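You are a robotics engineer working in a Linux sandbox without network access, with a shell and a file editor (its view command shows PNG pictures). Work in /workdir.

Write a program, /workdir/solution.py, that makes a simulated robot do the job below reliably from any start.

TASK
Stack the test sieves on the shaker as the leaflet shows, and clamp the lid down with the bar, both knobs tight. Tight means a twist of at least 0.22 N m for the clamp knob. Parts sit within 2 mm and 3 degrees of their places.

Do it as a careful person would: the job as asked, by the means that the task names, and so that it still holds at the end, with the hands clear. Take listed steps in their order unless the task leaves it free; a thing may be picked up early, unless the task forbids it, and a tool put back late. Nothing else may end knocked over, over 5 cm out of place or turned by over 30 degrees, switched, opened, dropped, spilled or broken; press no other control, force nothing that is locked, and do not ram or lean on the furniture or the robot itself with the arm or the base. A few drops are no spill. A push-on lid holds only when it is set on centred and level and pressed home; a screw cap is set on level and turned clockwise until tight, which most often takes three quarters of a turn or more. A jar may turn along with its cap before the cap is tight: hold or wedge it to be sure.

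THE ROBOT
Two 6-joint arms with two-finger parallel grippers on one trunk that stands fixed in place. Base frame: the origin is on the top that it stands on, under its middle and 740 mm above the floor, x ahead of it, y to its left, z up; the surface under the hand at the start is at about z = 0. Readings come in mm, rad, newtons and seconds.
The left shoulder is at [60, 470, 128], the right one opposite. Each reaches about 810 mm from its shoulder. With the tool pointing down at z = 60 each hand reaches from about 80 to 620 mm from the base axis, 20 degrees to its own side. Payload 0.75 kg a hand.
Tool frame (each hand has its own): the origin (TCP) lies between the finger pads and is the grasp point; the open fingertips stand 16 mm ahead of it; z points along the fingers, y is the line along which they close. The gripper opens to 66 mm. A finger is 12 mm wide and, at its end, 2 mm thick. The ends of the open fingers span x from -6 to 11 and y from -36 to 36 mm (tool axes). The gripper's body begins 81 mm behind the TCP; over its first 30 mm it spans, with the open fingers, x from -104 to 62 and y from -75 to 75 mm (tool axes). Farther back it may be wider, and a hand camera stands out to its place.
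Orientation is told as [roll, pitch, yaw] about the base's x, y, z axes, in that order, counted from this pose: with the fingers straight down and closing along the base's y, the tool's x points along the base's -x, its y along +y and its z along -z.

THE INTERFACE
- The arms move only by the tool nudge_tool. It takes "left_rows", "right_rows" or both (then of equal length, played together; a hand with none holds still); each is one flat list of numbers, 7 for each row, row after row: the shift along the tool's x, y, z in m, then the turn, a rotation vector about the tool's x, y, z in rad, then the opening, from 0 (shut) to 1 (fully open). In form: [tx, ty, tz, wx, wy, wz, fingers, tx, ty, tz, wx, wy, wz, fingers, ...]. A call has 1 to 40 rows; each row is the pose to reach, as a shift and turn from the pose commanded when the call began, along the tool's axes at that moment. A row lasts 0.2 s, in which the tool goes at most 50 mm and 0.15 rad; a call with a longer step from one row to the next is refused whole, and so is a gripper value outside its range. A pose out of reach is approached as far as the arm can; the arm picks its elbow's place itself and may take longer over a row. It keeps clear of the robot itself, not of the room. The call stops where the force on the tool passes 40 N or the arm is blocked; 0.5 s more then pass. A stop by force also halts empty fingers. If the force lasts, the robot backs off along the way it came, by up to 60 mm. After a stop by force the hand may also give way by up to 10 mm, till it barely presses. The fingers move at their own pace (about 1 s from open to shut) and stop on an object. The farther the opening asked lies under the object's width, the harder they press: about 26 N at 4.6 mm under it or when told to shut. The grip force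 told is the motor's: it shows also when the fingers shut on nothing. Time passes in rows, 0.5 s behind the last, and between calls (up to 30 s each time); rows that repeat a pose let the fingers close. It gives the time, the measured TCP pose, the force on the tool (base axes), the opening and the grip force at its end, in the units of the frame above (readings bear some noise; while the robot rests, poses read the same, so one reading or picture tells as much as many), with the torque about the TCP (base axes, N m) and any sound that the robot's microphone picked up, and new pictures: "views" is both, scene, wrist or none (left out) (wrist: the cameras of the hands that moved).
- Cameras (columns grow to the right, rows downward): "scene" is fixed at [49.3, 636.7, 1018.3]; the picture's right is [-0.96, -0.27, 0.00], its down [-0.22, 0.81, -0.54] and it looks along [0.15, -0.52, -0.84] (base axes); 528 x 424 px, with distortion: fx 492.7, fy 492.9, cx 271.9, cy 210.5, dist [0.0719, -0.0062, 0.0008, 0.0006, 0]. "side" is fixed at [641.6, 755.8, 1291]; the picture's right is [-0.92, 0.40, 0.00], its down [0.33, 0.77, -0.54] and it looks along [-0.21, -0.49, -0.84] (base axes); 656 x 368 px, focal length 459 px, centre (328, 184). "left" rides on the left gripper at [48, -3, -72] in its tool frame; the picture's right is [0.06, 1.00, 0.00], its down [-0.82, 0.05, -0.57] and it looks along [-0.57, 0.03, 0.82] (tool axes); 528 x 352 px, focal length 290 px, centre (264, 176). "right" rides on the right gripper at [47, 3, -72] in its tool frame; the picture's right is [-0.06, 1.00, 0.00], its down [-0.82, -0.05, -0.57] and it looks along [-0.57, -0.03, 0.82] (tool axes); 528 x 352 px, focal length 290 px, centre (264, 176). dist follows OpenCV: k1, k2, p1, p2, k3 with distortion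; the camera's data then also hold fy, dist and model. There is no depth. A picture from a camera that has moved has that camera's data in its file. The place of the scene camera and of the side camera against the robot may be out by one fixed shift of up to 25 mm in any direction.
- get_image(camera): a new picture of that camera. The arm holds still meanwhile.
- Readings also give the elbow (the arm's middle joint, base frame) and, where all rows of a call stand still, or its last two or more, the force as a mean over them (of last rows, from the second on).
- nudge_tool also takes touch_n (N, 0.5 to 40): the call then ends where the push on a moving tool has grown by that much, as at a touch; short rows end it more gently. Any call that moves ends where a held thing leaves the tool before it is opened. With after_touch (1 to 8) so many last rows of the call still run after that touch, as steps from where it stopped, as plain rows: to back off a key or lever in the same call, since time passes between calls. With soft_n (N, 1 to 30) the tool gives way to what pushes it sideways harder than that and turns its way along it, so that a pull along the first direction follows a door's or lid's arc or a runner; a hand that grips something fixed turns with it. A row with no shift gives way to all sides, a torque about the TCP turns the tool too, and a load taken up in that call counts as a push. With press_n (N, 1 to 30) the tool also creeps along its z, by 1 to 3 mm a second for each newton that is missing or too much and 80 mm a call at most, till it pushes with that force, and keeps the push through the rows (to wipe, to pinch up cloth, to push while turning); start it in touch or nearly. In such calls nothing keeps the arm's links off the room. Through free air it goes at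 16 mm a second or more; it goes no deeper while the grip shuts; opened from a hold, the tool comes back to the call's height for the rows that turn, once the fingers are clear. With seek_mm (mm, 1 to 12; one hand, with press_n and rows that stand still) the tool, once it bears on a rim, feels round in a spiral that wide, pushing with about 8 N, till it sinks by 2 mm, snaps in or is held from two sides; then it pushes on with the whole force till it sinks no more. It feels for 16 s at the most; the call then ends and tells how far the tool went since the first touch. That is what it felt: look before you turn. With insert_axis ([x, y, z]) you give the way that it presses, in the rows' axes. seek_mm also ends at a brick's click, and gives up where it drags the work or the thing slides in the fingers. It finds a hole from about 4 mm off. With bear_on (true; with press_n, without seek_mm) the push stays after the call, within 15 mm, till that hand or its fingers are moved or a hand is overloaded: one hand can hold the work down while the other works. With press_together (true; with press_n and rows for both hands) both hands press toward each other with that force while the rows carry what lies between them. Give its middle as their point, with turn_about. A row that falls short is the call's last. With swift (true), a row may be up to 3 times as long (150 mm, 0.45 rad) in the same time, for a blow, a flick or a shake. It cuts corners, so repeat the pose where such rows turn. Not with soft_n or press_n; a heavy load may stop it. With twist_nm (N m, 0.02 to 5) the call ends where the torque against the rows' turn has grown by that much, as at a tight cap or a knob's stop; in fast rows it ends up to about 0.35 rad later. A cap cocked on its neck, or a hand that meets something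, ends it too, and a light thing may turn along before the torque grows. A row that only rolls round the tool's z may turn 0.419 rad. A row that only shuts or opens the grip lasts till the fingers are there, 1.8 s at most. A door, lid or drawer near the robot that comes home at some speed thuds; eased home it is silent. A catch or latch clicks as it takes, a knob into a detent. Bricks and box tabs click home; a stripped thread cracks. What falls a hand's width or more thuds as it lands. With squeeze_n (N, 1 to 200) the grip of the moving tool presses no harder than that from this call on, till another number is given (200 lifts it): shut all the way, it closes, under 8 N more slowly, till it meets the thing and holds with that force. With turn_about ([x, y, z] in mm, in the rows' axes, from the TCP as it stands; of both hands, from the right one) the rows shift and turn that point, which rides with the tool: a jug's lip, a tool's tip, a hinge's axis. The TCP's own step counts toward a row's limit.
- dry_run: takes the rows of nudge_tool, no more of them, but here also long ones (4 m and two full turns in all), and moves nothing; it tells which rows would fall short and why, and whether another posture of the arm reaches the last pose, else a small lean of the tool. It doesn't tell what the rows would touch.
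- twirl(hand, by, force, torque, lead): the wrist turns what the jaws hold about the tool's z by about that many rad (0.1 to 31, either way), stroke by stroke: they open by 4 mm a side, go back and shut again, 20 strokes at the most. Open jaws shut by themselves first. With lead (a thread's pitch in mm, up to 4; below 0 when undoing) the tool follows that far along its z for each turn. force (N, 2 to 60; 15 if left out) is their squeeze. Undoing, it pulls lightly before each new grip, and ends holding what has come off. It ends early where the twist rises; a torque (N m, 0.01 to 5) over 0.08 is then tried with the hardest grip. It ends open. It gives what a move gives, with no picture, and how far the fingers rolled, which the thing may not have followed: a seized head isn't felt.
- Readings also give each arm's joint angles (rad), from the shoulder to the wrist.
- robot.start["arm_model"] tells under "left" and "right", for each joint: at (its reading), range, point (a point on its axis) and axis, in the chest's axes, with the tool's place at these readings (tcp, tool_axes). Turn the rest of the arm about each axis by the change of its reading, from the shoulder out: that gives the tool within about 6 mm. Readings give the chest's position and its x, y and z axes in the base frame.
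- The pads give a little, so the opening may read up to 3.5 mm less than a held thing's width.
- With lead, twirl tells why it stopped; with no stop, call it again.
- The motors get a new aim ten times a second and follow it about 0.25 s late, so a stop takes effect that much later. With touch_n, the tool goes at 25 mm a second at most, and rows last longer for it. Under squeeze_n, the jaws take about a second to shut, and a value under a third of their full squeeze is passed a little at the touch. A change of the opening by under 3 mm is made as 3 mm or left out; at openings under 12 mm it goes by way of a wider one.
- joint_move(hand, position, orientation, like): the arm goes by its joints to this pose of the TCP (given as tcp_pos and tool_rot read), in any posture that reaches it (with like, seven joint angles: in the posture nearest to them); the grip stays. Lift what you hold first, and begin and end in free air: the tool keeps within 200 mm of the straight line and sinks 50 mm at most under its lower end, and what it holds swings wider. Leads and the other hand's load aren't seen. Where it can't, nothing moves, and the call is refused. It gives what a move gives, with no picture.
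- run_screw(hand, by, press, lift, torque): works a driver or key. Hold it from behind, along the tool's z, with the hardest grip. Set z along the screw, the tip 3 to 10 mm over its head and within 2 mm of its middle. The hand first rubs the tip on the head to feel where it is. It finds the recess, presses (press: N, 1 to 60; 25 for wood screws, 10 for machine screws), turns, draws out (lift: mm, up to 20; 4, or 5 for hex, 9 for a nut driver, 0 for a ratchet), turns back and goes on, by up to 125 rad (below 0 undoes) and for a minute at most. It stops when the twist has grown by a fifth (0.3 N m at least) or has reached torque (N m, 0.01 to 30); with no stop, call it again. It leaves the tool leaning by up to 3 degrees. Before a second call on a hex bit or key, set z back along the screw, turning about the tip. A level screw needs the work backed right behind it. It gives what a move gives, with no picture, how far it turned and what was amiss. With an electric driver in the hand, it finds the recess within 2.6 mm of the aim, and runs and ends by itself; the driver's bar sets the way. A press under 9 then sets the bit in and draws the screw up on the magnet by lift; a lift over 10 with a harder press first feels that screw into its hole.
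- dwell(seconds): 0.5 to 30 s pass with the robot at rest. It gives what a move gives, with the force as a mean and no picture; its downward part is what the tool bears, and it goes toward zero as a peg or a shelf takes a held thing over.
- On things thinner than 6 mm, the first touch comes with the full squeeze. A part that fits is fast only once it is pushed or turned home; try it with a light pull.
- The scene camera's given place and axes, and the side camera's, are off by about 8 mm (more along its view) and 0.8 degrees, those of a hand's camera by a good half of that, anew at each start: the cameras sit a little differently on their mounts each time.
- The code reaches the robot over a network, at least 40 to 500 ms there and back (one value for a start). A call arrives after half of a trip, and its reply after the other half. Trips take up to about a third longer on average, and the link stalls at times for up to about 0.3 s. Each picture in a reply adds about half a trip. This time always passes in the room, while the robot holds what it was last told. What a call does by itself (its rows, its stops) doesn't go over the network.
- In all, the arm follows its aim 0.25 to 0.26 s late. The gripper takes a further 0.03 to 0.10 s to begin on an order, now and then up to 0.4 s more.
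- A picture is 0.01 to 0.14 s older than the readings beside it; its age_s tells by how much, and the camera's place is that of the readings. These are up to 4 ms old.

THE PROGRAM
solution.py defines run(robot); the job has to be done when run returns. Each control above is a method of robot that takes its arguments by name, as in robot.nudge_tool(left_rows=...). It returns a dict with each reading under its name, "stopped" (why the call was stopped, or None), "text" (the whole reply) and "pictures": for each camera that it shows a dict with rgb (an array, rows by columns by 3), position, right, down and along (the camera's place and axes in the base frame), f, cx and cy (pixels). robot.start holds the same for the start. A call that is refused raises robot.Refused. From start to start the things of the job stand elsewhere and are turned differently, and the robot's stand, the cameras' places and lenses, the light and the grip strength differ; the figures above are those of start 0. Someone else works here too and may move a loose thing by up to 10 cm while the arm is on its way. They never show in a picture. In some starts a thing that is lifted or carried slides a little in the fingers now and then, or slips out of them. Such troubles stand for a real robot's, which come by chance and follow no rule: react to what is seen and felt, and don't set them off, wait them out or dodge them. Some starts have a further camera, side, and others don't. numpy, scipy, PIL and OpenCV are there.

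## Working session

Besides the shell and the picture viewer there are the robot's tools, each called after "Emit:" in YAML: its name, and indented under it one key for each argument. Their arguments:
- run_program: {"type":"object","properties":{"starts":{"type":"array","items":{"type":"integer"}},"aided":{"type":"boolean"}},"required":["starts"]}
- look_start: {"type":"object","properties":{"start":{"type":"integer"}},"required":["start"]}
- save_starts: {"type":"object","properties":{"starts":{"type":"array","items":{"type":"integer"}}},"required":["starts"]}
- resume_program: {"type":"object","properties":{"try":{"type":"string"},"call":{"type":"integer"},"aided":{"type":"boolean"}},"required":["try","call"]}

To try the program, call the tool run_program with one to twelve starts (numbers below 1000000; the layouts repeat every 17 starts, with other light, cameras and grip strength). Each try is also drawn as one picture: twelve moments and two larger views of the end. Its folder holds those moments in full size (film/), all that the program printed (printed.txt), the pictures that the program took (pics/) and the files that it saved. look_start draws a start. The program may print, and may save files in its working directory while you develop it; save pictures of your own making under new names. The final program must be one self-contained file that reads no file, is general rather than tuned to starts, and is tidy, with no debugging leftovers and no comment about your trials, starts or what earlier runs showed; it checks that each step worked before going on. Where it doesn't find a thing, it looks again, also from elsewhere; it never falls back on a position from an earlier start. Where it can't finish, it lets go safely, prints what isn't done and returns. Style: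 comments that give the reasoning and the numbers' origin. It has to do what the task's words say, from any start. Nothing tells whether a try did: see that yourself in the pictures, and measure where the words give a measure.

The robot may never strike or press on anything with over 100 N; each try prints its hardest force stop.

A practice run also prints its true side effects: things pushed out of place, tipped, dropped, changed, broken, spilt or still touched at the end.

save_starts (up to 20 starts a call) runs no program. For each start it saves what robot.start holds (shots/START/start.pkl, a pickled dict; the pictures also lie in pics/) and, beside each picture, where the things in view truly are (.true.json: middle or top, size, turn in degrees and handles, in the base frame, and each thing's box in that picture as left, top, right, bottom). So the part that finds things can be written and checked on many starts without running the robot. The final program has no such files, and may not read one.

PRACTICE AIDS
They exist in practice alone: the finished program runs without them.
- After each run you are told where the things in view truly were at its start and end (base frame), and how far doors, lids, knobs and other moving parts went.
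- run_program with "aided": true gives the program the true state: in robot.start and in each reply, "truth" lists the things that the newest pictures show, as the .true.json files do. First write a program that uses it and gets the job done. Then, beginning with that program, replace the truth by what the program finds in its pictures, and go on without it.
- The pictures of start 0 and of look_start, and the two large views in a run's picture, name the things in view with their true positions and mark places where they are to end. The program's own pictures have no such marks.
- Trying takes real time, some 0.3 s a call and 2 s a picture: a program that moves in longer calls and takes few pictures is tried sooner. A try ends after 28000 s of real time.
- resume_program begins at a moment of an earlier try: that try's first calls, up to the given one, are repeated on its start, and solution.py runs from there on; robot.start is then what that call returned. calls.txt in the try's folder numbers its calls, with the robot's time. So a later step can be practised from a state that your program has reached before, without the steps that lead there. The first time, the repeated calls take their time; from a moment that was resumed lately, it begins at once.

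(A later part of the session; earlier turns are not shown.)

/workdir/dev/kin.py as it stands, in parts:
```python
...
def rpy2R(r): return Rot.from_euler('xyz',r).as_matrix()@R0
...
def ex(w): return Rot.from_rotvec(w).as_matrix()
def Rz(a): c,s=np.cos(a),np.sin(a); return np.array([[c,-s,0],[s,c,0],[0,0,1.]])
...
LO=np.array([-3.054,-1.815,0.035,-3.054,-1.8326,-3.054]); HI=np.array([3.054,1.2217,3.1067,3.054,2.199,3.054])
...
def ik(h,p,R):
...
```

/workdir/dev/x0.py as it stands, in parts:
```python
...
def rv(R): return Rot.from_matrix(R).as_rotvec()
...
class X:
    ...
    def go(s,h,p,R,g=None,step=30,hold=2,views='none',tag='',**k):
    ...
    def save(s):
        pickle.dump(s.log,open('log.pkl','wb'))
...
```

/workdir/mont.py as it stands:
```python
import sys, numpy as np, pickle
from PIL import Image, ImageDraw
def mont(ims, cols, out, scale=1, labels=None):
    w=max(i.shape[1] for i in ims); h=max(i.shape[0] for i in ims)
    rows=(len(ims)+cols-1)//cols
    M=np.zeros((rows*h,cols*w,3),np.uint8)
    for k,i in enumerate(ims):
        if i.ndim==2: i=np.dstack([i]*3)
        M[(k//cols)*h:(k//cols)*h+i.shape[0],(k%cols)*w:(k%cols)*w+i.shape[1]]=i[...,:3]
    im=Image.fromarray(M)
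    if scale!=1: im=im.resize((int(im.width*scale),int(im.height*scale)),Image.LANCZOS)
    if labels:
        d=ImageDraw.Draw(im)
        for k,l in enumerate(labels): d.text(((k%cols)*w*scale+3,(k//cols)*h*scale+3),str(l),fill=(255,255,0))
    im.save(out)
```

```bash
cd /workdir; head -13 runs/004_start0/printed.txt | cut -c1-250; python3 -c "
from mont import *
L=pickle.load(open('runs/004_start0/log.pkl','rb'))
ims=[];lab=[]
for i,(n,k,o) in enumerate(L):
    if i and o.get('pictures'):
        c='left' if 'left_rows' in k else 'right'
        ims.append(o['pictures'][c]['rgb']);lab.append(str(i)+n[10:])
mont(ims[:12],3,'tmp/a.png',labels=lab[:12])
mont(ims[12:],3,'tmp/b.png',labels=lab[12:])
"
```

```text
 right t 2.5 cmd [ 300. -400.  330.] err [ 3.3  0.4 -2.4] rot [ 0.286  0.286 -0.001] F [10.0, 4.9, 8.2] w 66.1 0.1 None []
s left t 6.3 cmd [229.799  59.191 301.972] err [ 0.501  0.109 -3.672] rot [ 0.94  -0.098  0.002] F [-7.5, 20.1, -14.8] w 66.1 0.0 None []
s left t 8.8 cmd [267.326 103.914 301.972] err [  0.674  -7.214 -12.872] rot [ 1.981  0.348 -0.115] F [8.6, -18.2, 9.4] w 66.1 0.0 None []
s left t 11.0 cmd [310.    115.349 301.972] err [-2.4   -2.049 -1.272] rot [ 0.745 -0.287 -0.014] F [-12.4, 15.6, -14.9] w 66.1 0.0 None []
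s left t 13.6 cmd [199.323 161.899 296.54 ] err [ 0.577 -2.499 -7.44 ] rot [ 1.396  0.142 -0.237] F [4.3, -10.4, 7.9] w 66.1 0.0 None []
s left t 15.9 cmd [189.403 238.88  170.687] err [ 0.797 -0.38  -2.187] rot [ 1.109  0.068 -0.137] F [2.2, -9.0, 5.3] w 66.1 0.0 None []
s left t 17.9 cmd [291.893 236.962 183.789] err [-2.393  2.438 -2.289] rot [ 0.483 -0.18  -0.13 ] F [-9.5, 2.1, -4.8] w 66.1 0.2 None []
 left t 20.9 cmd [280. 250. 300.] err [-0.9  1.  -1. ] rot [ 0.381 -0.17   0.007] F [-6.1, 7.6, -9.2] w 66.1 0.0 None []
post left t 23.0 cmd [294.667 131.558 263.09 ] err [0.033 2.642 2.21 ] rot [ 0.4   -0.453  0.455] F [1.1, 0.6, 5.7] w 66.1 0.0 None []
post left t 25.0 cmd [278.035 160.364 239.43 ] err [ 0.565 -2.364 -7.53 ] rot [ 1.617  0.451 -0.105] F [4.5, -10.4, 4.8] w 66.1 0.2 None []
 left t 27.9 cmd [280. 300. 300.] err [-1.7 -0.2 -0.6] rot [ 0.38  -0.171 -0.394] F [-7.9, 5.4, -10.3] w 66.1 0.0 None []
green left t 30.6 cmd [319.89  388.     81.076] err [ 1.41  -1.5    4.224] rot [ 0.056 -0.401 -0.286] F [0.7, -1.5, 5.4] w 66.1 0.0 None []
green left t 33.2 cmd [323.144 395.856  81.076] err [1.856 0.244 2.024] rot [ 0.    -0.405  0.024] F [1.9, 1.2, 3.5] w 66.1 0.0 None []
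```

View /workdir/tmp/a.png

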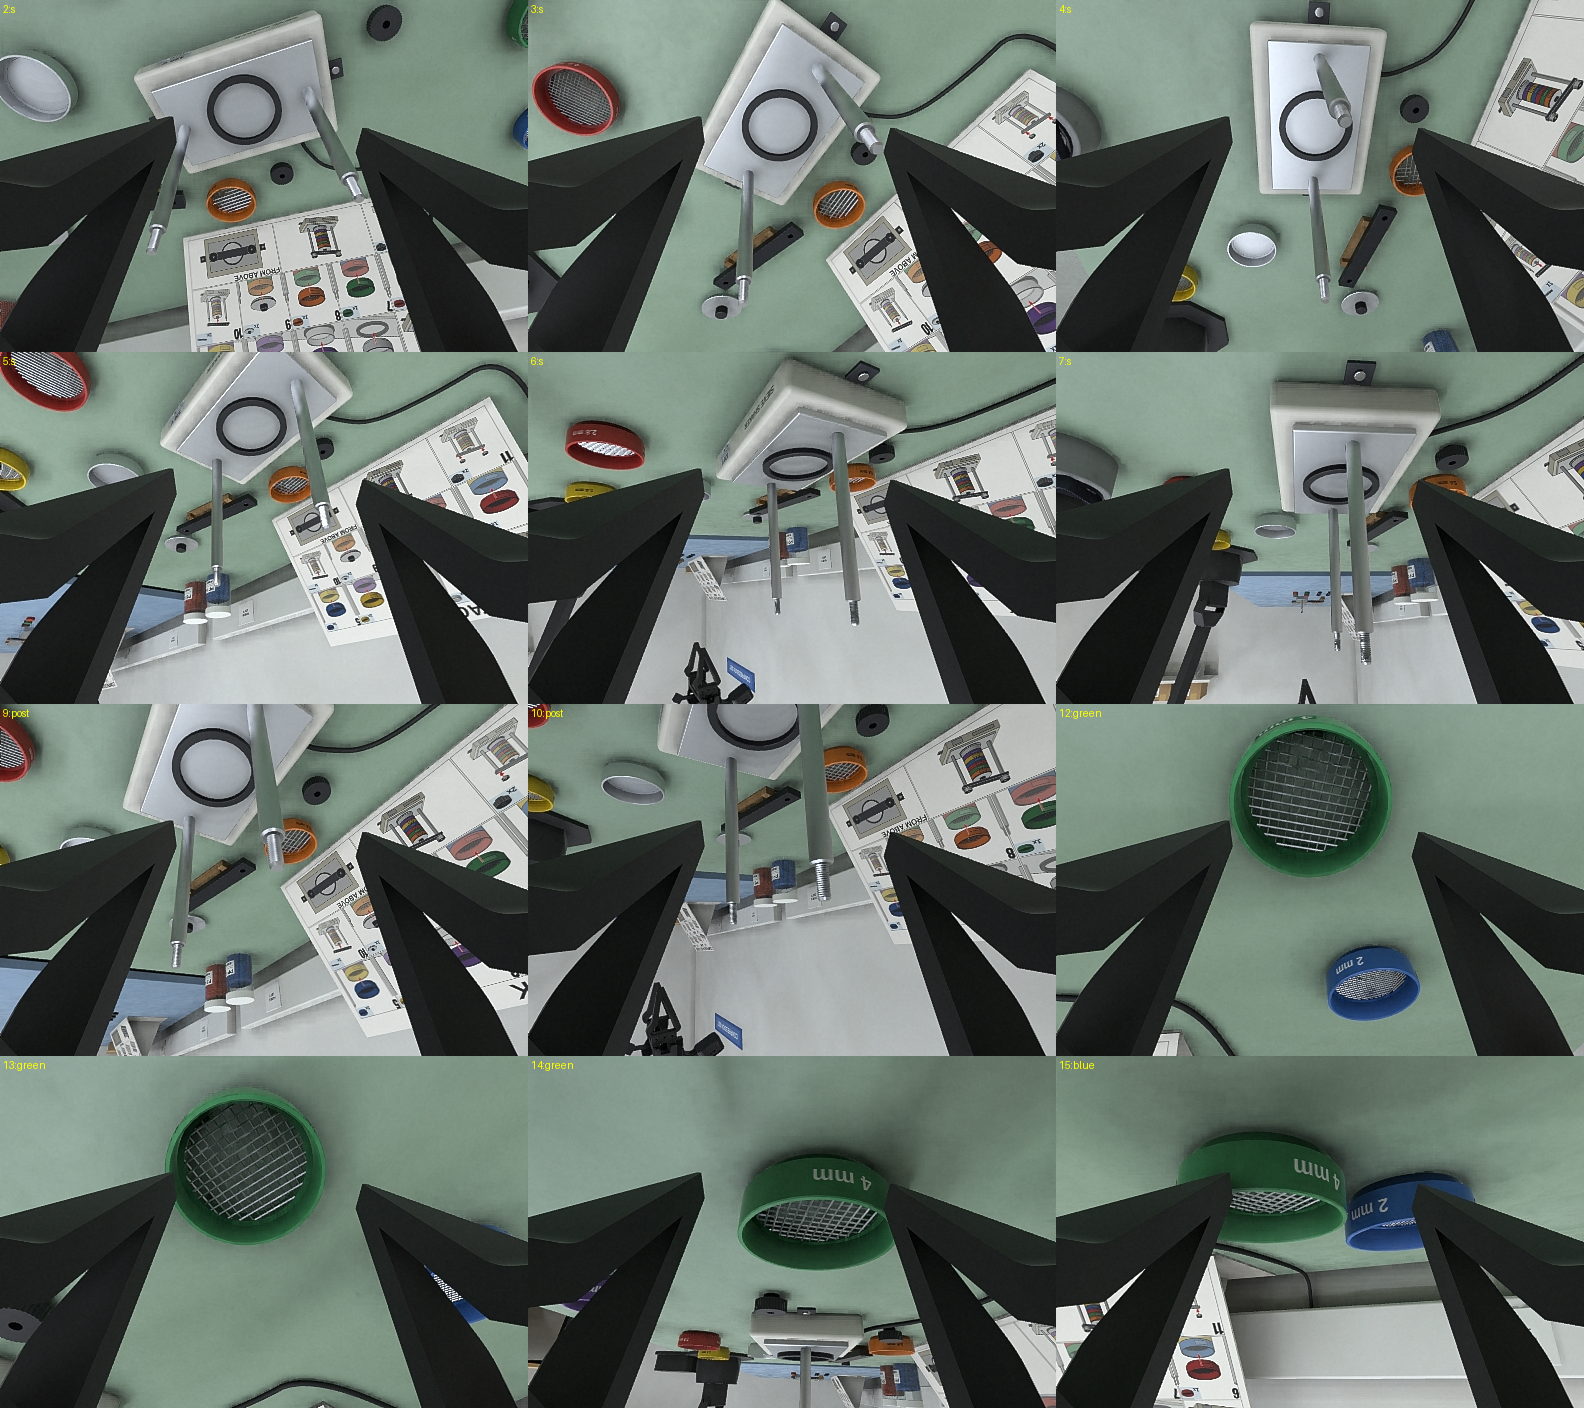

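View /workdir/tmp/b.png

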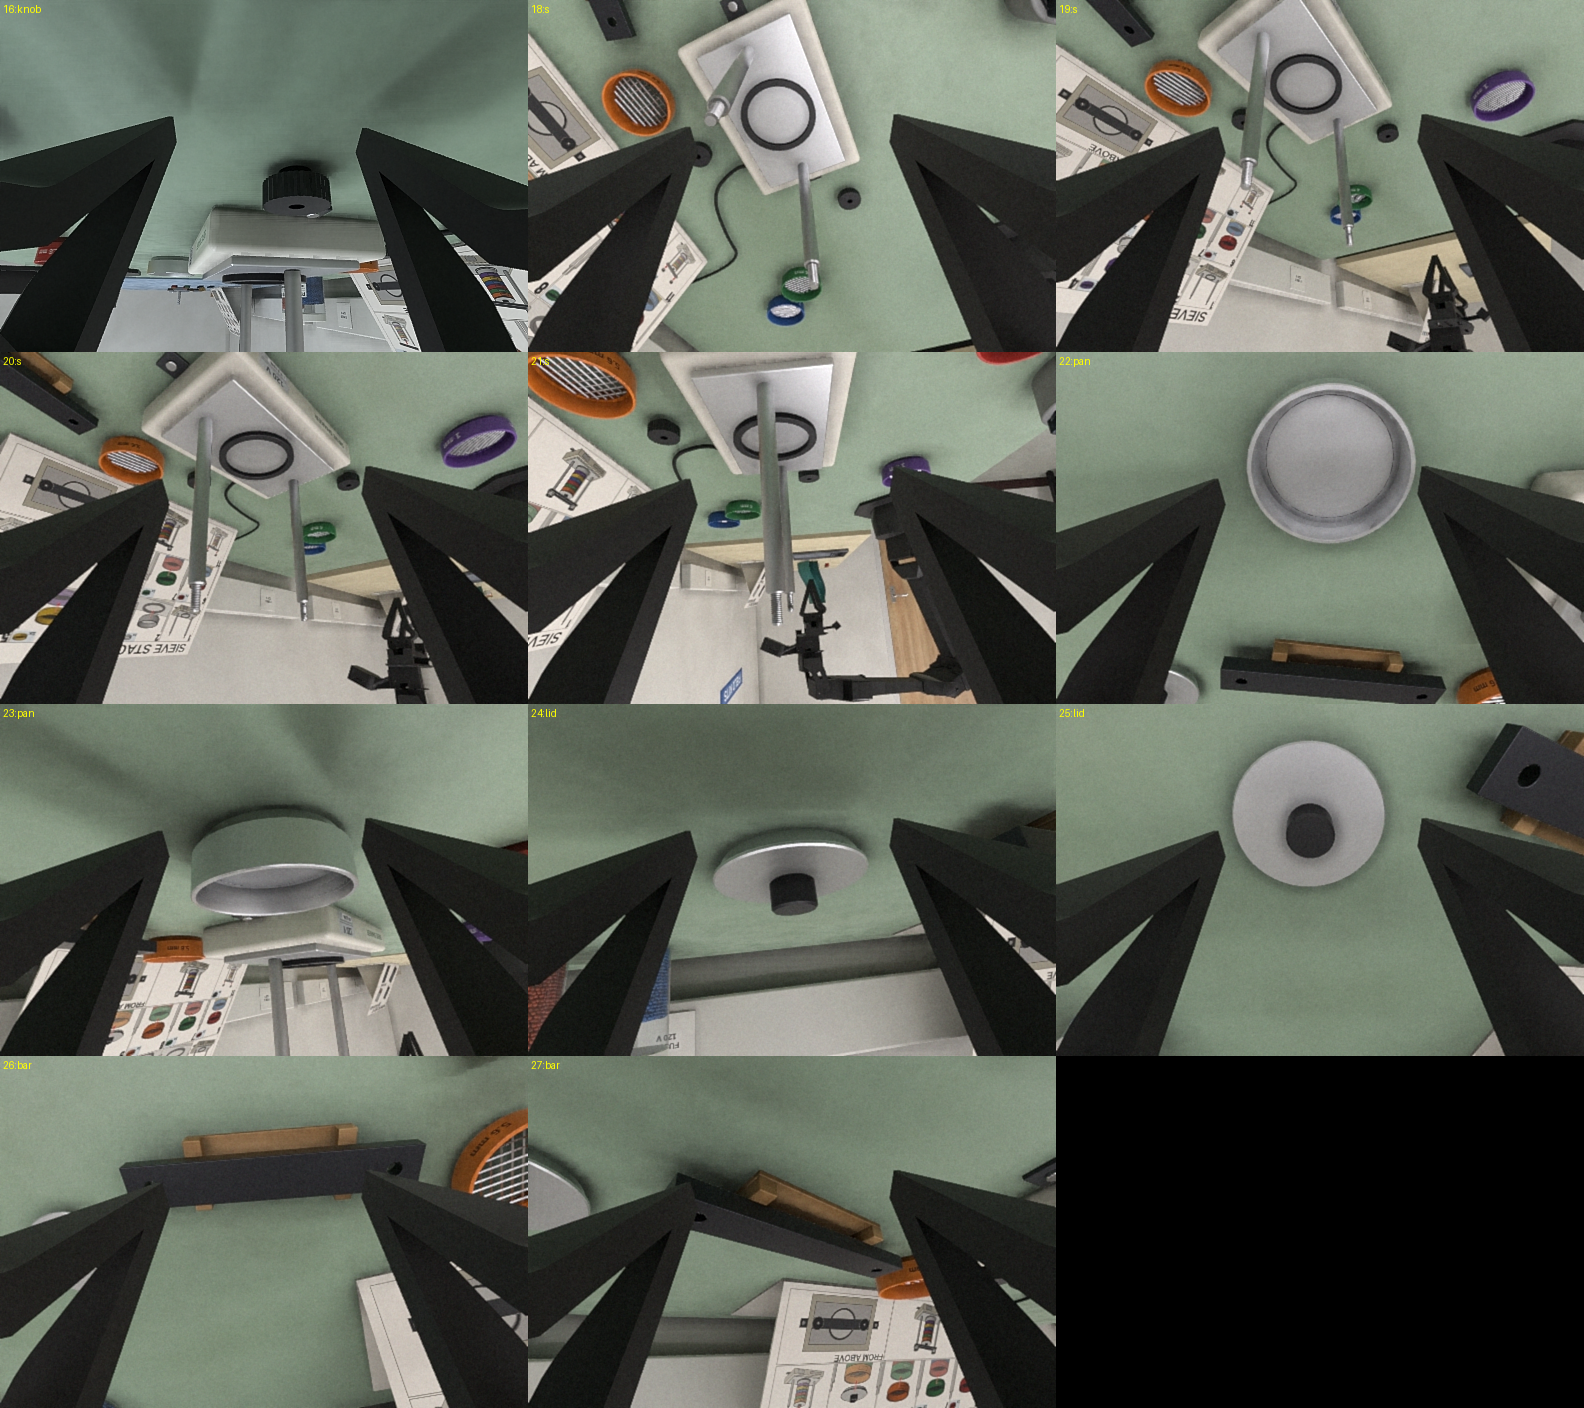

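```bash
cd /workdir; cat > dev/ba0.py <<'E'
import sys; sys.path.insert(0,'dev'); sys.path.insert(0,'.')
from kin import *
import pickle, cv2
from scipy.optimize import least_squares
from scipy.ndimage import map_coordinates
from mont import mont
L=pickle.load(open('runs/004_start0/log.pkl','rb'))
def pic(i):
    n,k,o=L[i]; c='left' if 'left_rows' in k else 'right'; p=o['pictures'][c]
    C=np.array([p['right'],p['down'],p['along']]).T; C=Rot.from_matrix(C).as_matrix()
    return p['rgb'],np.array(p['position']),C
def proj(X,p,C):
    x=(X-p)@C; return x[...,:2]/x[...,2:]*289.8+[263.5,175.5]
# shaker frame: x ahead, y left ; corners named by sign
obs={4:{(-1,1):(212,41),(1,1):(314,46),(1,-1):(295,190),(-1,-1):(217,188),'L':(289,121),'R':(268,301),'c':(260,124)},
2:{(-1,-1):(151,91),(-1,1):(312,40),(1,1):(322,127),(1,-1):(186,165),'R':(152,249),'L':(357,196),'c':(245,110)},
3:{(-1,1):(252,25),(1,1):(339,69),(1,-1):(250,197),(-1,-1):(177,166),'L':(347,148),'R':(215,302),'c':(252,125)},
18:{(1,-1):(172,56),(-1,-1):(262,12),(-1,1):(318,158),(1,1):(249,185),'R':(183,119),'L':(285,288),'c':(250,115)},
21:{(1,-1):(164,19),(-1,-1):(305,12),(-1,1):(280,117),(1,1):(207,122),'R':(251,273)},
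7:{(-1,1):(238,78),(1,1):(360,78),'L':(310,311),'R':(282,298),(-1,-1):(240,162)}}
ids=list(obs)
def res(v):
    x,y,z,yaw,a,b,d,H=v[:8]; r=[]
    for j,i in enumerate(ids):
        _,p,C=pic(i); w=v[8+6*j:14+6*j]; p=p+w[:3]; C=ex(w[3:])@C
        for k,uv in obs[i].items():
            X={'L':[0,d,H],'R':[0,-d,H],'c':[0,0,3]}.get(k) or [k[0]*a,k[1]*b,0]
            r+=list(proj(Rz(yaw)@X+[x,y,z],p,C)-uv)
        r+=list(w[:3]/8)+list(w[3:]/0.05)
    r.append((d-78)/1)
    return np.array(r)
s=least_squares(res,np.r_[310,30,45,0,60,95,78,190,np.zeros(6*len(ids))])
print(s.x[:8],np.sqrt(np.mean(s.fun**2)))
for j,i in enumerate(ids): print(i,s.x[8+6*j:11+6*j],np.degrees(s.x[11+6*j:14+6*j]))
E
python3 dev/ba0.py
python3 -c "
from mont import *
import cv2
L=pickle.load(open('runs/004_start0/log.pkl','rb'))
def crop(i,x,y,w,h,s):
    n,k,o=L[i]; c='left' if 'left_rows' in k else 'right'
    im=o['pictures'][c]['rgb'][y:y+h,x:x+w]
    im=(255*(im/255.)**0.7).astype(np.uint8)
    return cv2.resize(im,None,fx=s,fy=s,interpolation=cv2.INTER_CUBIC)[::-1,::-1]
mont([crop(14,200,90,180,135,3),crop(23,180,90,180,135,3),crop(24,175,100,180,135,3),crop(16,250,145,108,81,5),crop(10,245,130,108,81,5),crop(7,230,90,108,81,5)],3,'tmp/a.png')
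"
```

```text
[326.116  22.092  40.581  -0.023  53.271  94.504  77.884 187.115] 1.383316035344554
4 [-3.454 -2.847  2.684] [ 2.923 -3.73  -1.136]
2 [-9.776 -9.648  0.926] [ 3.146 -4.271  0.157]
3 [-0.962  2.544 -1.976] [ 1.747 -4.371 -3.466]
18 [-2.892  0.834 -1.735] [-0.91  0.92 -0.83]
21 [11.704  5.132  0.991] [0.867 2.179 2.946]
7 [ 5.38   3.985 -0.89 ] [ 4.548 -2.516 -5.128]
```

View /workdir/tmp/a.png

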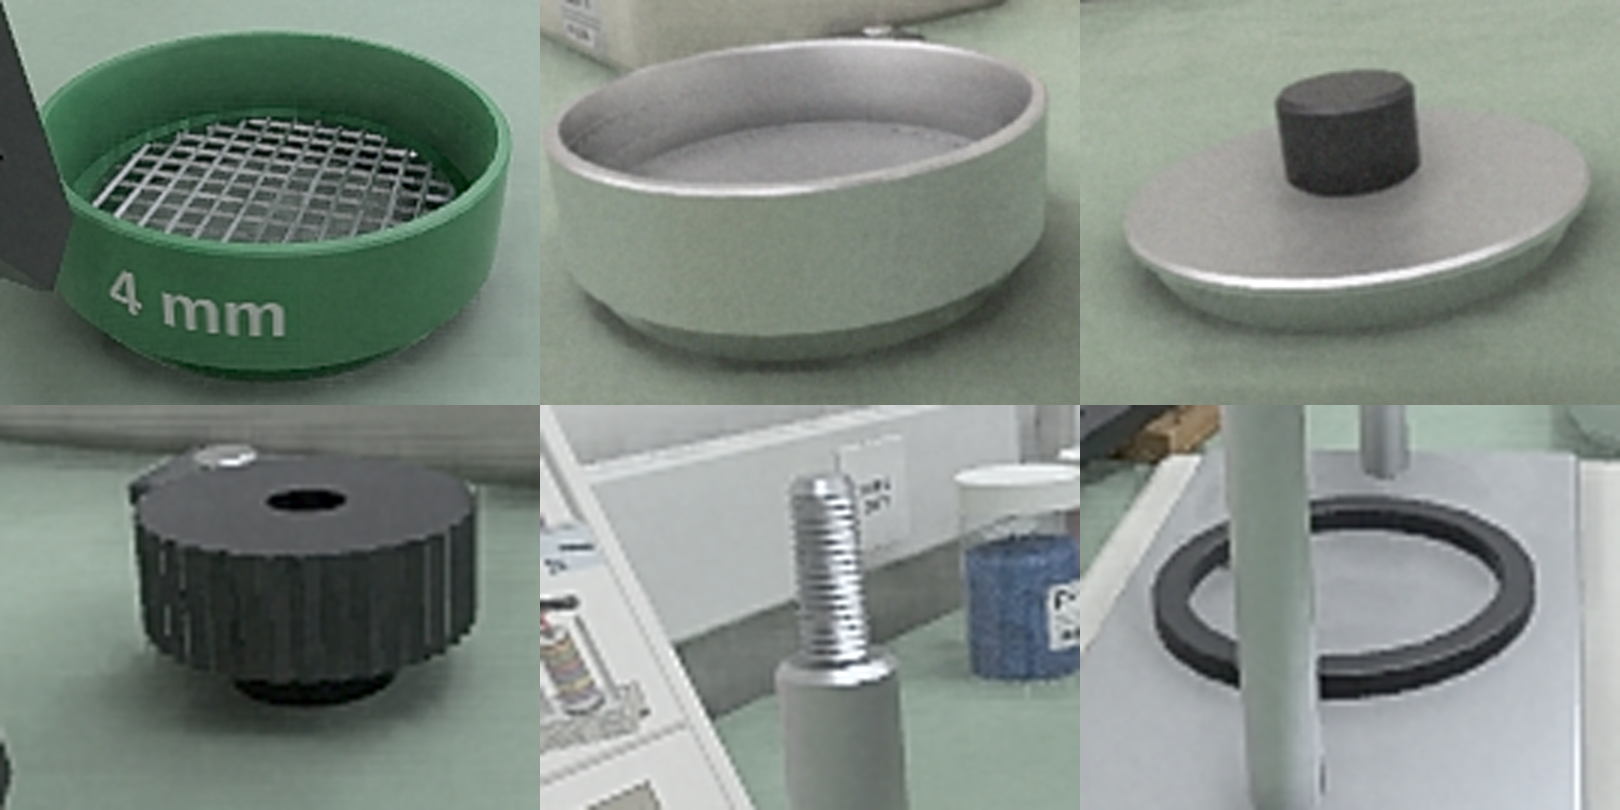

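```bash
cd /workdir; cat > dev/sh0.py <<'E'
import sys; sys.path.insert(0,'dev')
from kin import *
import pickle, cv2, json
uv=[(232,197),(242,216),(221,203),(260,190),(245,220),(266,234),(263,212),(250,217),(262,229),(224,202),(280,196),(279,196),(249,215),(269,168),(258,226),(292,254),(276,226)]
for i,u in enumerate(uv):
    p=pickle.load(open(f'shots/{i}/start.pkl','rb'))['pictures']['scene']
    C=np.array([p['right'],p['down'],p['along']]).T
    def g(u,z):
        K=np.array([[p['f'],0,p['cx']],[0,p['fy'],p['cy']],[0,0,1]])
        n=cv2.undistortPoints(np.array([[u]],float),K,p['dist'])[0,0]
        d=C@np.r_[n,1]; return p['position']+d*(z-p['position'][2])/d[2]
    off=[]
    for t in json.load(open(f'shots/{i}/pics/000_scene.true.json'))['things']:
        if 'sieve' in t['name']:
            b=t['box']; off.append(np.array(t['centre'])-g(((b[0]+b[2])/2,(b[1]+b[3])/2),14))
    c=g(u,44)+np.median(off,0)
    d=lambda y,s: np.hypot(c[0]-60,y-470*s)
    print(i,c[:2].round(),'camoff',np.median(off,0)[:2].round(),'centre L/R %d %d'%(d(c[1],1),d(c[1],-1)),' Lpost %d %d'%(d(c[1]+78,1),d(c[1]+78,-1)),' Rpost %d %d'%(d(c[1]-78,1),d(c[1]-78,-1)))
for z in (70,150,200,220,240,250,260,270,280):
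    out=[]
    for tilt in (0,5,10,15,20,30):
        r=700
        while True:
            q=ik('right',np.array([60+r,-470,z]),rpy2R([0,-np.radians(tilt),0]))
            if q is not None and (q>LO).all() and (q<HI).all(): break
            r-=1
        out.append(r)
    print(z,out)
E
python3 dev/sh0.py
```

```text
0 [327.  20.] camoff [6. 4.] centre L/R 522 558  Lpost 457 627  Rpost 591 491
1 [328. -29.] camoff [-9.  2.] centre L/R 566 515  Lpost 499 583  Rpost 636 451
2 [328.  18.] camoff [15. 27.] centre L/R 525 556  Lpost 460 626  Rpost 594 490
3 [331. 121.] camoff [-13.  15.] centre L/R 442 649  Lpost 383 721  Rpost 506 580
4 [326. -79.] camoff [ -1. -17.] centre L/R 610 472  Lpost 540 539  Rpost 681 410
5 [321.  18.] camoff [45. 31.] centre L/R 521 553  Lpost 456 623  Rpost 590 485
6 [326. 121.] camoff [ 6. 22.] centre L/R 438 648  Lpost 379 719  Rpost 503 577
7 [332. 117.] camoff [-29.   9.] centre L/R 445 646  Lpost 386 718  Rpost 509 576
8 [264.   8.] camoff [-8.  3.] centre L/R 504 519  Lpost 434 592  Rpost 577 449
9 [328. 122.] camoff [-45.  35.] centre L/R 438 650  Lpost 380 721  Rpost 503 579
10 [331. 121.] camoff [ -6. -16.] centre L/R 442 650  Lpost 383 721  Rpost 505 580
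11 [278. 117.] camoff [-9. 13.] centre L/R 414 626  Lpost 350 699  Rpost 482 553
12 [328.  18.] camoff [-13.  -9.] centre L/R 525 556  Lpost 459 626  Rpost 593 490
13 [322. 126.] camoff [11. 58.] centre L/R 432 651  Lpost 373 723  Rpost 496 580
14 [325.  18.] camoff [ 3. -2.] centre L/R 524 555  Lpost 458 624  Rpost 592 488
15 [327. -31.] camoff [ 5. 22.] centre L/R 567 513  Lpost 499 582  Rpost 637 449
16 [331. 124.] camoff [14. 26.] centre L/R 439 652  Lpost 380 724  Rpost 503 582
70 [589, 606, 624, 642, 660, 694]
150 [563, 581, 599, 618, 636, 673]
200 [541, 559, 577, 596, 615, 653]
220 [530, 548, 567, 586, 605, 644]
240 [519, 537, 555, 575, 594, 634]
250 [513, 531, 549, 569, 589, 629]
260 [506, 524, 543, 563, 582, 623]
270 [500, 518, 537, 556, 576, 617]
280 [493, 511, 530, 549, 569, 611]
```

```bash
cd /workdir; cat > dev/ef.py <<'E'
import sys; sys.path.insert(0,'dev'); sys.path.insert(0,'.')
from kin import *
import pickle, cv2
from scipy.optimize import least_squares
from mont import mont
F=289.8; CC=np.array([263.5,175.5])
def campose(p):
    return np.array(p['position'],float),Rot.from_matrix(np.array([p['right'],p['down'],p['along']]).T).as_matrix()
def proj(X,p,C):
    x=(X-p)@C; return x[...,:2]/np.maximum(x[...,2:],1)*F+CC
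def samp(im,uv):
    return cv2.remap(im,uv[...,0].astype(np.float32),uv[...,1].astype(np.float32),cv2.INTER_LINEAR,borderMode=cv2.BORDER_REPLICATE)
def search(im,uv,n,reach,pol=None):
    t=np.arange(-reach-1,reach+1.01,0.5); tg=np.stack([-n[:,1],n[:,0]],1)
    P=sum(samp(im,uv[:,None]+t[None,:,None]*n[:,None]+k*tg[:,None]) for k in (-1,0,1))/3
    g=P[:,2:]-P[:,:-2]; t=t[1:-1]
    s=np.linalg.norm(g,axis=2) if pol is None else g@pol
    sw=s*np.exp(-0.5*(t/reach)**2)
    k=sw[:,1:-1].argmax(1)+1; i=np.arange(len(k))
    a,b,c=s[i,k-1],s[i,k],s[i,k+1]
    ok=(b>=a)&(b>=c)
    return t[k]+0.5*np.clip(0.5*(a-c)/np.minimum(a-2*b+c,-1e-6),-.5,.5),b*ok
OPEN=np.zeros((352,528),np.uint8)
cv2.fillPoly(OPEN,[np.array([(0,160),(180,108),(184,148),(105,352),(0,352)]),np.array([(528,155),(356,106),(350,155),(420,352),(528,352)])],1)
def free(uv,mask=OPEN):
    ok=(uv[:,0]>4)&(uv[:,0]<523)&(uv[:,1]>4)&(uv[:,1]<347)
    u=np.clip(uv.astype(int),0,[527,351]); return ok&(mask[u[:,1],u[:,0]]==0)
def circ(c,r,a): return np.stack([c[0]+r*np.cos(a),c[1]+r*np.sin(a),c[2]+0*a],1)
E
cat > dev/ba1.py <<'E'
from ef import *
L=pickle.load(open('runs/004_start0/log.pkl','rb'))
def pic(i):
    n,k,o=L[i]; c='left' if 'left_rows' in k else 'right'; p=o['pictures'][c]
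    return (p['rgb'],)+campose(p)
init={4:[-3.454,-2.847,2.684,2.923,-3.73,-1.136],2:[-9.776,-9.648,0.926,3.146,-4.271,0.157],3:[-0.962,2.544,-1.976,1.747,-4.371,-3.466],18:[-2.892,0.834,-1.735,-0.91,0.92,-0.83],21:[11.704,5.132,0.991,0.867,2.179,2.946],7:[5.38,3.985,-0.89,4.548,-2.516,-5.128]}
pts={5:{(1,1):(339,38),(1,-1):(214,117),(-1,-1):(174,91),'L':(326,174),'R':(217,232),'c':(251,74)},
6:{(-1,1):(260,56),(1,1):(352,80),'L':(327,272),'R':(250,262),'c':(270,113)},
9:{(1,-1):(183,141),(-1,-1):(141,105),'L':(277,159),'R':(176,262),'c':(213,62)},
19:{(1,-1):(162,39),(-1,1):(323,104),(1,1):(256,133),'R':(191,186),'L':(294,243),'c':(250,84)},
20:{(1,-1):(165,71),(-1,-1):(235,29),(-1,1):(322,113),(1,1):(271,138),'R':(196,261),'L':(304,267),'c':(256,102)}}
G=dict(x=326.1,y=22.1,z=40.6,yaw=-0.023,a=53.3,b=94.5,d=78,H=187,ro=44,ri=36.5,hr=4,rp=7,rs=4,Hs=166,rim=40.5,zr=27)
for i,ob in pts.items():
    _,p,C=pic(i)
    def r(w):
        o=[]
        for k,uv in ob.items():
            X={'L':[0,78,187],'R':[0,-78,187],'c':[0,0,3]}.get(k) or [k[0]*53.3,k[1]*94.5,0]
            o+=list(proj(Rz(-.023)@X+[326.1,22.1,40.6],p+w[:3],ex(np.radians(w[3:]))@C)-uv)
        return np.r_[o,w[:3]/8,w[3:]/3]
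    init[i]=least_squares(r,np.zeros(6)).x
ids=sorted(init); names=list(G)
rims=[(235,-206),(119,222),(120,-78),(486,-55),(91,-292)]
def curves(g,p,p0):
    Rs=Rz(g['yaw']); o=np.array([g['x'],g['y'],g['z']]); e=Rs.T@(p-o); e0=Rs.T@(p0-o); out=[]
    a=np.linspace(0,2*np.pi,60,endpoint=False)+.01; u=np.stack([np.cos(a),np.sin(a),0*a],1); tg=np.stack([-np.sin(a),np.cos(a),0*a],1)
    face=(u@e0>42)
    out.append(('ro',u*g['ro']+np.outer(~face,[0,0,g['hr']]),tg))
    out.append(('ri',u*g['ri']+np.outer(u@e0>37,[0,0,g['hr']]),tg))
    s=np.linspace(-.92,.92,20)
    for k in (-1,1):
        out.append(('pl',np.stack([k*g['a']+0*s,s*g['b'],0*s],1),np.tile([0,1.,0],(20,1))))
        out.append(('pl',np.stack([s*g['a'],k*g['b']+0*s,0*s],1),np.tile([1.,0,0],(20,1))))
        c=np.array([0,k*g['d'],0]); v=(e-c)*[1,1,0]; D=np.linalg.norm(v); v/=D; w=np.array([-v[1],v[0],0])
        for m in (-1,1):
            for nm,r,z in (('post',g['rp'],np.linspace(15,160,20)),('stud',g['rs'],np.linspace(172,183,4))):
                out.append((nm,c+r*(v*r/D+m*w*np.sqrt(1-(r/D)**2))+np.outer(z,[0,0,1]),np.tile([0,0,1.],(len(z),1))))
        out.append(('top',np.array([c-v*(g['rs']-1)+[0,0,g['H']]+w*j for j in (-1,0,1)]),np.tile(w,(3,1))))
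        out.append(('sh',np.array([c+v*(g['rp'])+[0,0,g['Hs']]+w*j for j in (-1,0,1)]),np.tile(w,(3,1))))
    out=[(n,X@Rs.T+o,T@Rs.T) for n,X,T in out]
    for c in rims:
        far=(u@(p0-[c[0],c[1],0])<0)
        out.append(('rim',(u*g['rim']+[c[0],c[1],g['zr']])[far],tg[far]))
        nr=(u@(p0-[c[0],c[1],0])>80)
    return out
v=np.r_[[G[n] for n in names],np.concatenate([init[i] for i in ids])]; N=len(names)
P={i:pic(i) for i in ids}; IM={i:cv2.GaussianBlur(P[i][0].astype(np.float32),(0,0),0.6) for i in ids}
def cam(v,j):
    _,p,C=P[ids[j]]; w=v[N+6*j:N+6*j+6]; return p+w[:3],ex(np.radians(w[3:]))@C
def pts2(v,j):
    p,C=cam(v,j); cs=curves(dict(zip(names,v)),p,P[ids[j]][1])
    return proj(np.vstack([c[1] for c in cs]),p,C),cs,p,C
for reach in (6,5,4,3,2.5,2,2):
    M=[]
    for j,i in enumerate(ids):
        uv,cs,p,C=pts2(v,j); t=proj(np.vstack([c[1]+c[2]*.1 for c in cs]),p,C)-uv; t/=np.linalg.norm(t,axis=1)[:,None]+1e-9; n=np.stack([t[:,1],-t[:,0]],1)
        d,s=search(IM[i],uv,n,reach); M.append((uv+d[:,None]*n,n,free(uv)&(s>8)))
    def res(v):
        r=[]
        for j,(e,n,ok) in enumerate(M):
            r.append((((pts2(v,j)[0]-e)*n).sum(1))[ok]); w=v[N+6*j:N+6*j+6]; r.append(w/[20,20,20,10,10,10])
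        r.append([(v[names.index('rim')]-40.5)*3,(v[names.index('zr')]-27)*10])
        return np.concatenate(r)
    s=least_squares(res,v,loss='cauchy',f_scale=reach/5,max_nfev=6); v=s.x
print({n:round(float(x),2) for n,x in zip(names,v)},np.median(abs(s.fun)))
ims=[]
for j,i in enumerate(ids):
    print(i,v[N+6*j:N+6*j+6])
    im=cv2.resize(P[i][0],None,fx=2,fy=2,interpolation=cv2.INTER_CUBIC); uv=pts2(v,j)[0]
    for q in uv[free(uv)]: cv2.circle(im,tuple(((q*2+.5)*16).astype(int)),14,(255,0,255),-1,cv2.LINE_AA,4)
    ims.append(im[:640,200:800])
mont([ims[k] for k in (1,4,8)],3,'tmp/a.png')
pickle.dump((names,ids,v),open('tmp/ba1.pkl','wb'))
E
python3 dev/ba1.py
```

```text
{'x': 327.29, 'y': 20.95, 'z': 42.18, 'yaw': 0.0, 'a': 55.25, 'b': 93.94, 'd': 78.09, 'H': 185.71, 'ro': 44.45, 'ri': 37.16, 'hr': 6.57, 'rp': 6.87, 'rs': 3.46, 'Hs': 165.9, 'rim': 37.7, 'zr': 26.74} 0.2125094338411894
2 [-10.482  -7.342  -3.795   2.256  -4.709   0.093]
3 [-8.909 -4.015  0.505  2.484 -4.54  -0.069]
4 [-7.032 -3.983  6.189  3.061 -3.998  0.267]
5 [-19.65   -4.872 -16.581   0.377  -8.778   1.602]
6 [-1.492  0.686  1.126  2.673 -4.703 -2.828]
7 [-3.289  4.696 -1.064  4.304 -2.387 -3.192]
9 [-37.611   1.883  15.984   5.248  -9.19    2.496]
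18 [ 3.098 -3.854 -1.252 -0.611  1.877  0.598]
19 [  3.004  -3.379 -11.355   0.622   0.368   0.851]
20 [ 3.779 -0.987 -1.197 -1.317  2.111 -0.985]
21 [17.417  2.385  2.207  0.859  1.787  4.055]
```

View /workdir/tmp/a.png

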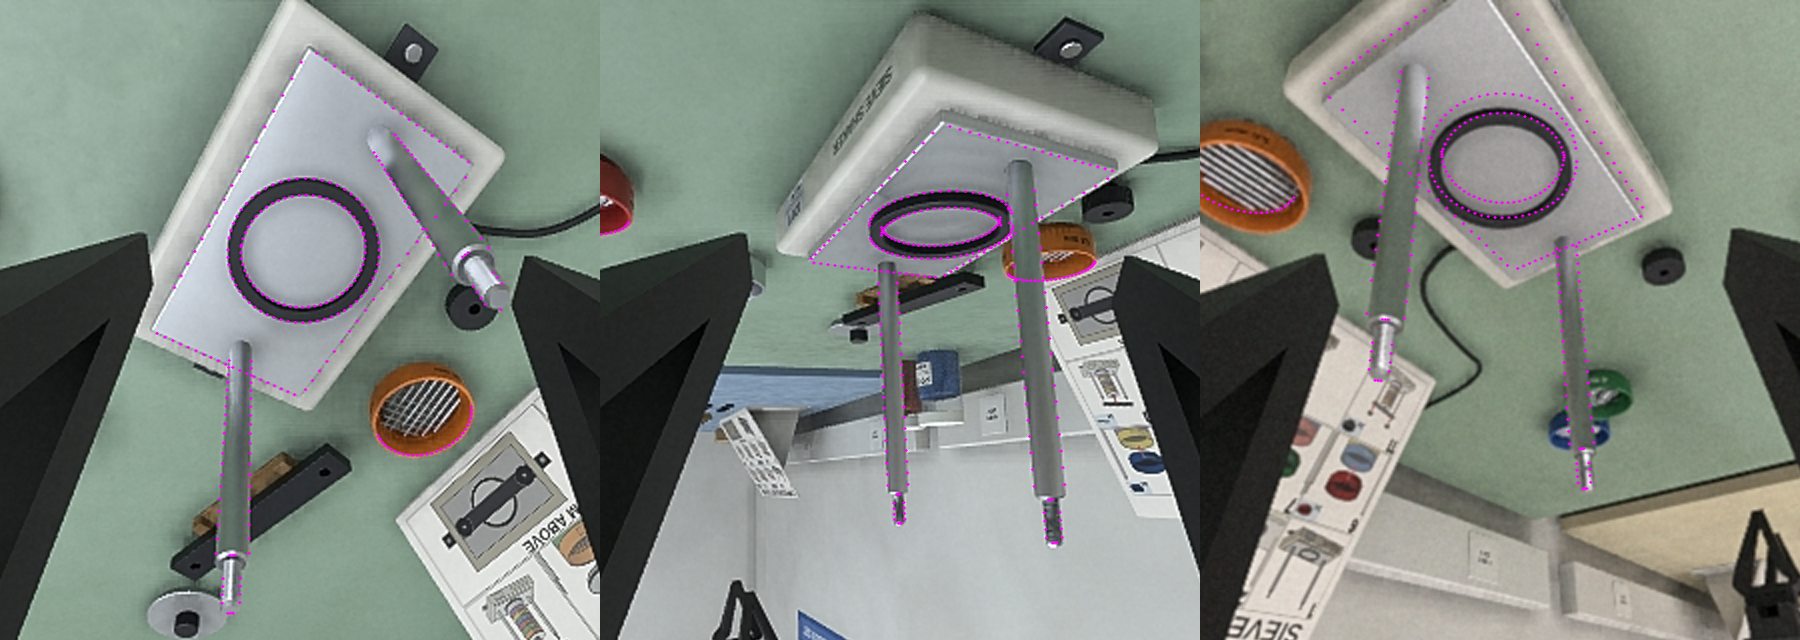

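```bash
cd /workdir; cat > dev/shk.py <<'E'
from ef import *
G=dict(a=55.,b=94.,d=78.,H=186.,ro=44.7,ri=37.2,hr=6.,rp=7.,rs=3.8,Hs=166.)
A=np.linspace(0,2*np.pi,60,endpoint=False)+.01; U=np.stack([np.cos(A),np.sin(A),0*A],1); TG=np.stack([-np.sin(A),np.cos(A),0*A],1)
def shaker_edges(e,g=G,e0=None):
    """points, outward 3d normals, kind"""
    if e0 is None: e0=e
    X=[];N=[];K=[]
    def add(x,n,k): X.append(x); N.append(np.broadcast_to(n,x.shape)); K.extend([k]*len(x))
    add(U*g['ro']+np.outer(U@e0<44,[0,0,g['hr']]),U,0)
    add(U*g['ri']+np.outer(U@e0>37,[0,0,g['hr']]),-U,0)
    s=np.linspace(-.92,.92,20)
    for k in (-1,1):
        add(np.stack([k*g['a']+0*s,s*g['b'],0*s],1),[k,0,0],1)
        add(np.stack([s*g['a'],k*g['b']+0*s,0*s],1),[0,k,0],1)
        c=np.array([0,k*g['d'],0]); v=(e-c)*[1,1,0]; D=max(np.linalg.norm(v),8); v/=D; w=np.array([-v[1],v[0],0])
        for m in (-1,1):
            for kk,r,z in ((2,g['rp'],np.linspace(15,160,20)),(3,g['rs'],np.linspace(172,183,4))):
                n=v*r/D+m*w*np.sqrt(1-(r/D)**2)
                add(c+r*n+np.outer(z,[0,0,1]),n,kk)
        add(np.array([c-v*(g['rs']-1)+[0,0,g['H']]+w*j for j in (-1,0,1)]),-v+[0,0,1],4)
    return np.vstack(X),np.vstack(N),np.array(K)
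def img_normals(X,N,K,p,C):
    T=np.cross(N,[0,0,1.]); T[(K==2)|(K==3)]=[0,0,1]
    uv=proj(X,p,C); t=proj(X+.1*T,p,C)-uv; t/=np.linalg.norm(t,axis=1)[:,None]+1e-9
    n=np.stack([t[:,1],-t[:,0]],1); n*=np.sign(((proj(X+.1*N,p,C)-uv)*n).sum(1))[:,None]
    return uv,n
def hidden(X,K,e):
    h=np.zeros(len(X),bool)
    for k in (-1,1):
        c=np.array([0,k*78.]); d=(X-e)[:,:2]; t=np.clip(((c-e[:2])@d.T)/(d*d).sum(1),0,1)
        near=np.linalg.norm(e[:2]+t[:,None]*d-c,axis=1)<9; z=e[2]+t*(X[:,2]-e[2])
        h|=near&(z<200)&(t<.97)&(np.linalg.norm(X[:,:2]-c,axis=1)>7.5)
    return h
def measure(im,p,C,reach,mask=OPEN,g=G):
    X,N,K=shaker_edges(p,g); uv,n=img_normals(X,N,K,p,C)
    d,s=search(im,uv,n,reach); r=K==0
    d[r],s[r]=search(im,uv[r],n[r],reach,np.ones(3)/1.7)
    ok=free(uv,mask)&(s>6)&~hidden(X,K,p)
    return X,K,uv+d[:,None]*n,n,ok
def fit_shaker(rgb,p0,C0,mask=OPEN,wide=45):
    """camera pose in shaker frame"""
    im=cv2.GaussianBlur(rgb.astype(np.float32),(0,0),0.6); gr=im.mean(2)
    uv=[proj(U*r+[0,0,z],p0,C0) for r,z in ((41,5),(30,0),(51,0))]
    s=np.stack(np.meshgrid(np.arange(-wide,wide+1,1.5),np.arange(-wide,wide+1,1.5)),-1).reshape(-1,1,2)
    a,b,c=[samp(gr,u[None]+s) for u in uv]
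    sh=s[np.clip(np.minimum(b,c)-a,-20,80).mean(1).argmax(),0]
    c=proj(np.array([0,0,3.]),p0,C0); r0=np.r_[(c-CC)/F,1]; r1=np.r_[(c+sh-CC)/F,1]
    w=np.cross(r1/np.linalg.norm(r1),r0/np.linalg.norm(r0)); best=None
    for dz in (0,-3,3):
        v=np.r_[0,0,0,rv(ex(np.radians(dz)*C0@r0/np.linalg.norm(r0))@ex(C0@w))]
        for reach in (9,7,5,4,3,2,2):
            X,K,E,n,ok=measure(im,p0+v[:3],ex(v[3:])@C0,reach,mask)
            f=lambda v: np.r_[((proj(X[ok],p0+v[:3],ex(v[3:])@C0)-E[ok])*n[ok]).sum(1),v[:3]/8,v[3:]/.1]
            o=least_squares(f,v,loss='cauchy',f_scale=reach/5,max_nfev=5,x_scale=[1,1,1,.003,.003,.003]); v=o.x
        sc=(abs(o.fun[:-6])<.6).sum()
        if best is None or sc>best[0]: best=(sc,v,ok.sum())
    sc,v,n=best
    return p0+v[:3],ex(v[3:])@C0,sc,n
E
cat > dev/x2.py <<'E'
def run(robot):
    x=X(robot)
    rng=np.random.default_rng(1)
    try:
        S=np.array([327,20,60])
        x.go('right',[300,-400,330],P()); x.go('left',[300,400,330],P())
        for h,s in (('left',-1),('right',1)):
            n=0
            x.go(h,[250,-s*200,300],P())
            while n<22:
                yaw=s*rng.uniform(-30,130); pitch=rng.uniform(-30,10); roll=rng.uniform(-15,15)
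                R=P(roll,pitch,yaw); a=np.radians(35-rng.uniform(5,16))
                p=S+rng.uniform(-20,20,3)-R@(np.array([-np.sin(a),0,np.cos(a)])*rng.uniform(300,360)+[47.5,0,-71])
                q=ik(h,p,R)
                if q is None or (q<LO+.1).any() or (q>HI-.05).any() or p[2]<275 or p[0]<190 or q[2]<.4: continue
                n+=1
                x.go(h,p,R,views='wrist',tag='s',hold=3)
                if n%7==0:
                    x.go(h,p+[0,0,20],R); x.go(h,p,R,views='wrist',tag='s',hold=3)
                    x.go(h,p,R@Rz(.3)); x.go(h,p,R,views='wrist',tag='s',hold=3)
                    x.go(h,p,R@Rz(-.3)); x.go(h,p,R,views='wrist',tag='s',hold=3)
            x.go(h,[300,-s*400,330],P())
    finally:
        x.save()
E
cat dev/x0.py dev/x2.py > solution.py
```

```text
(no output)
```

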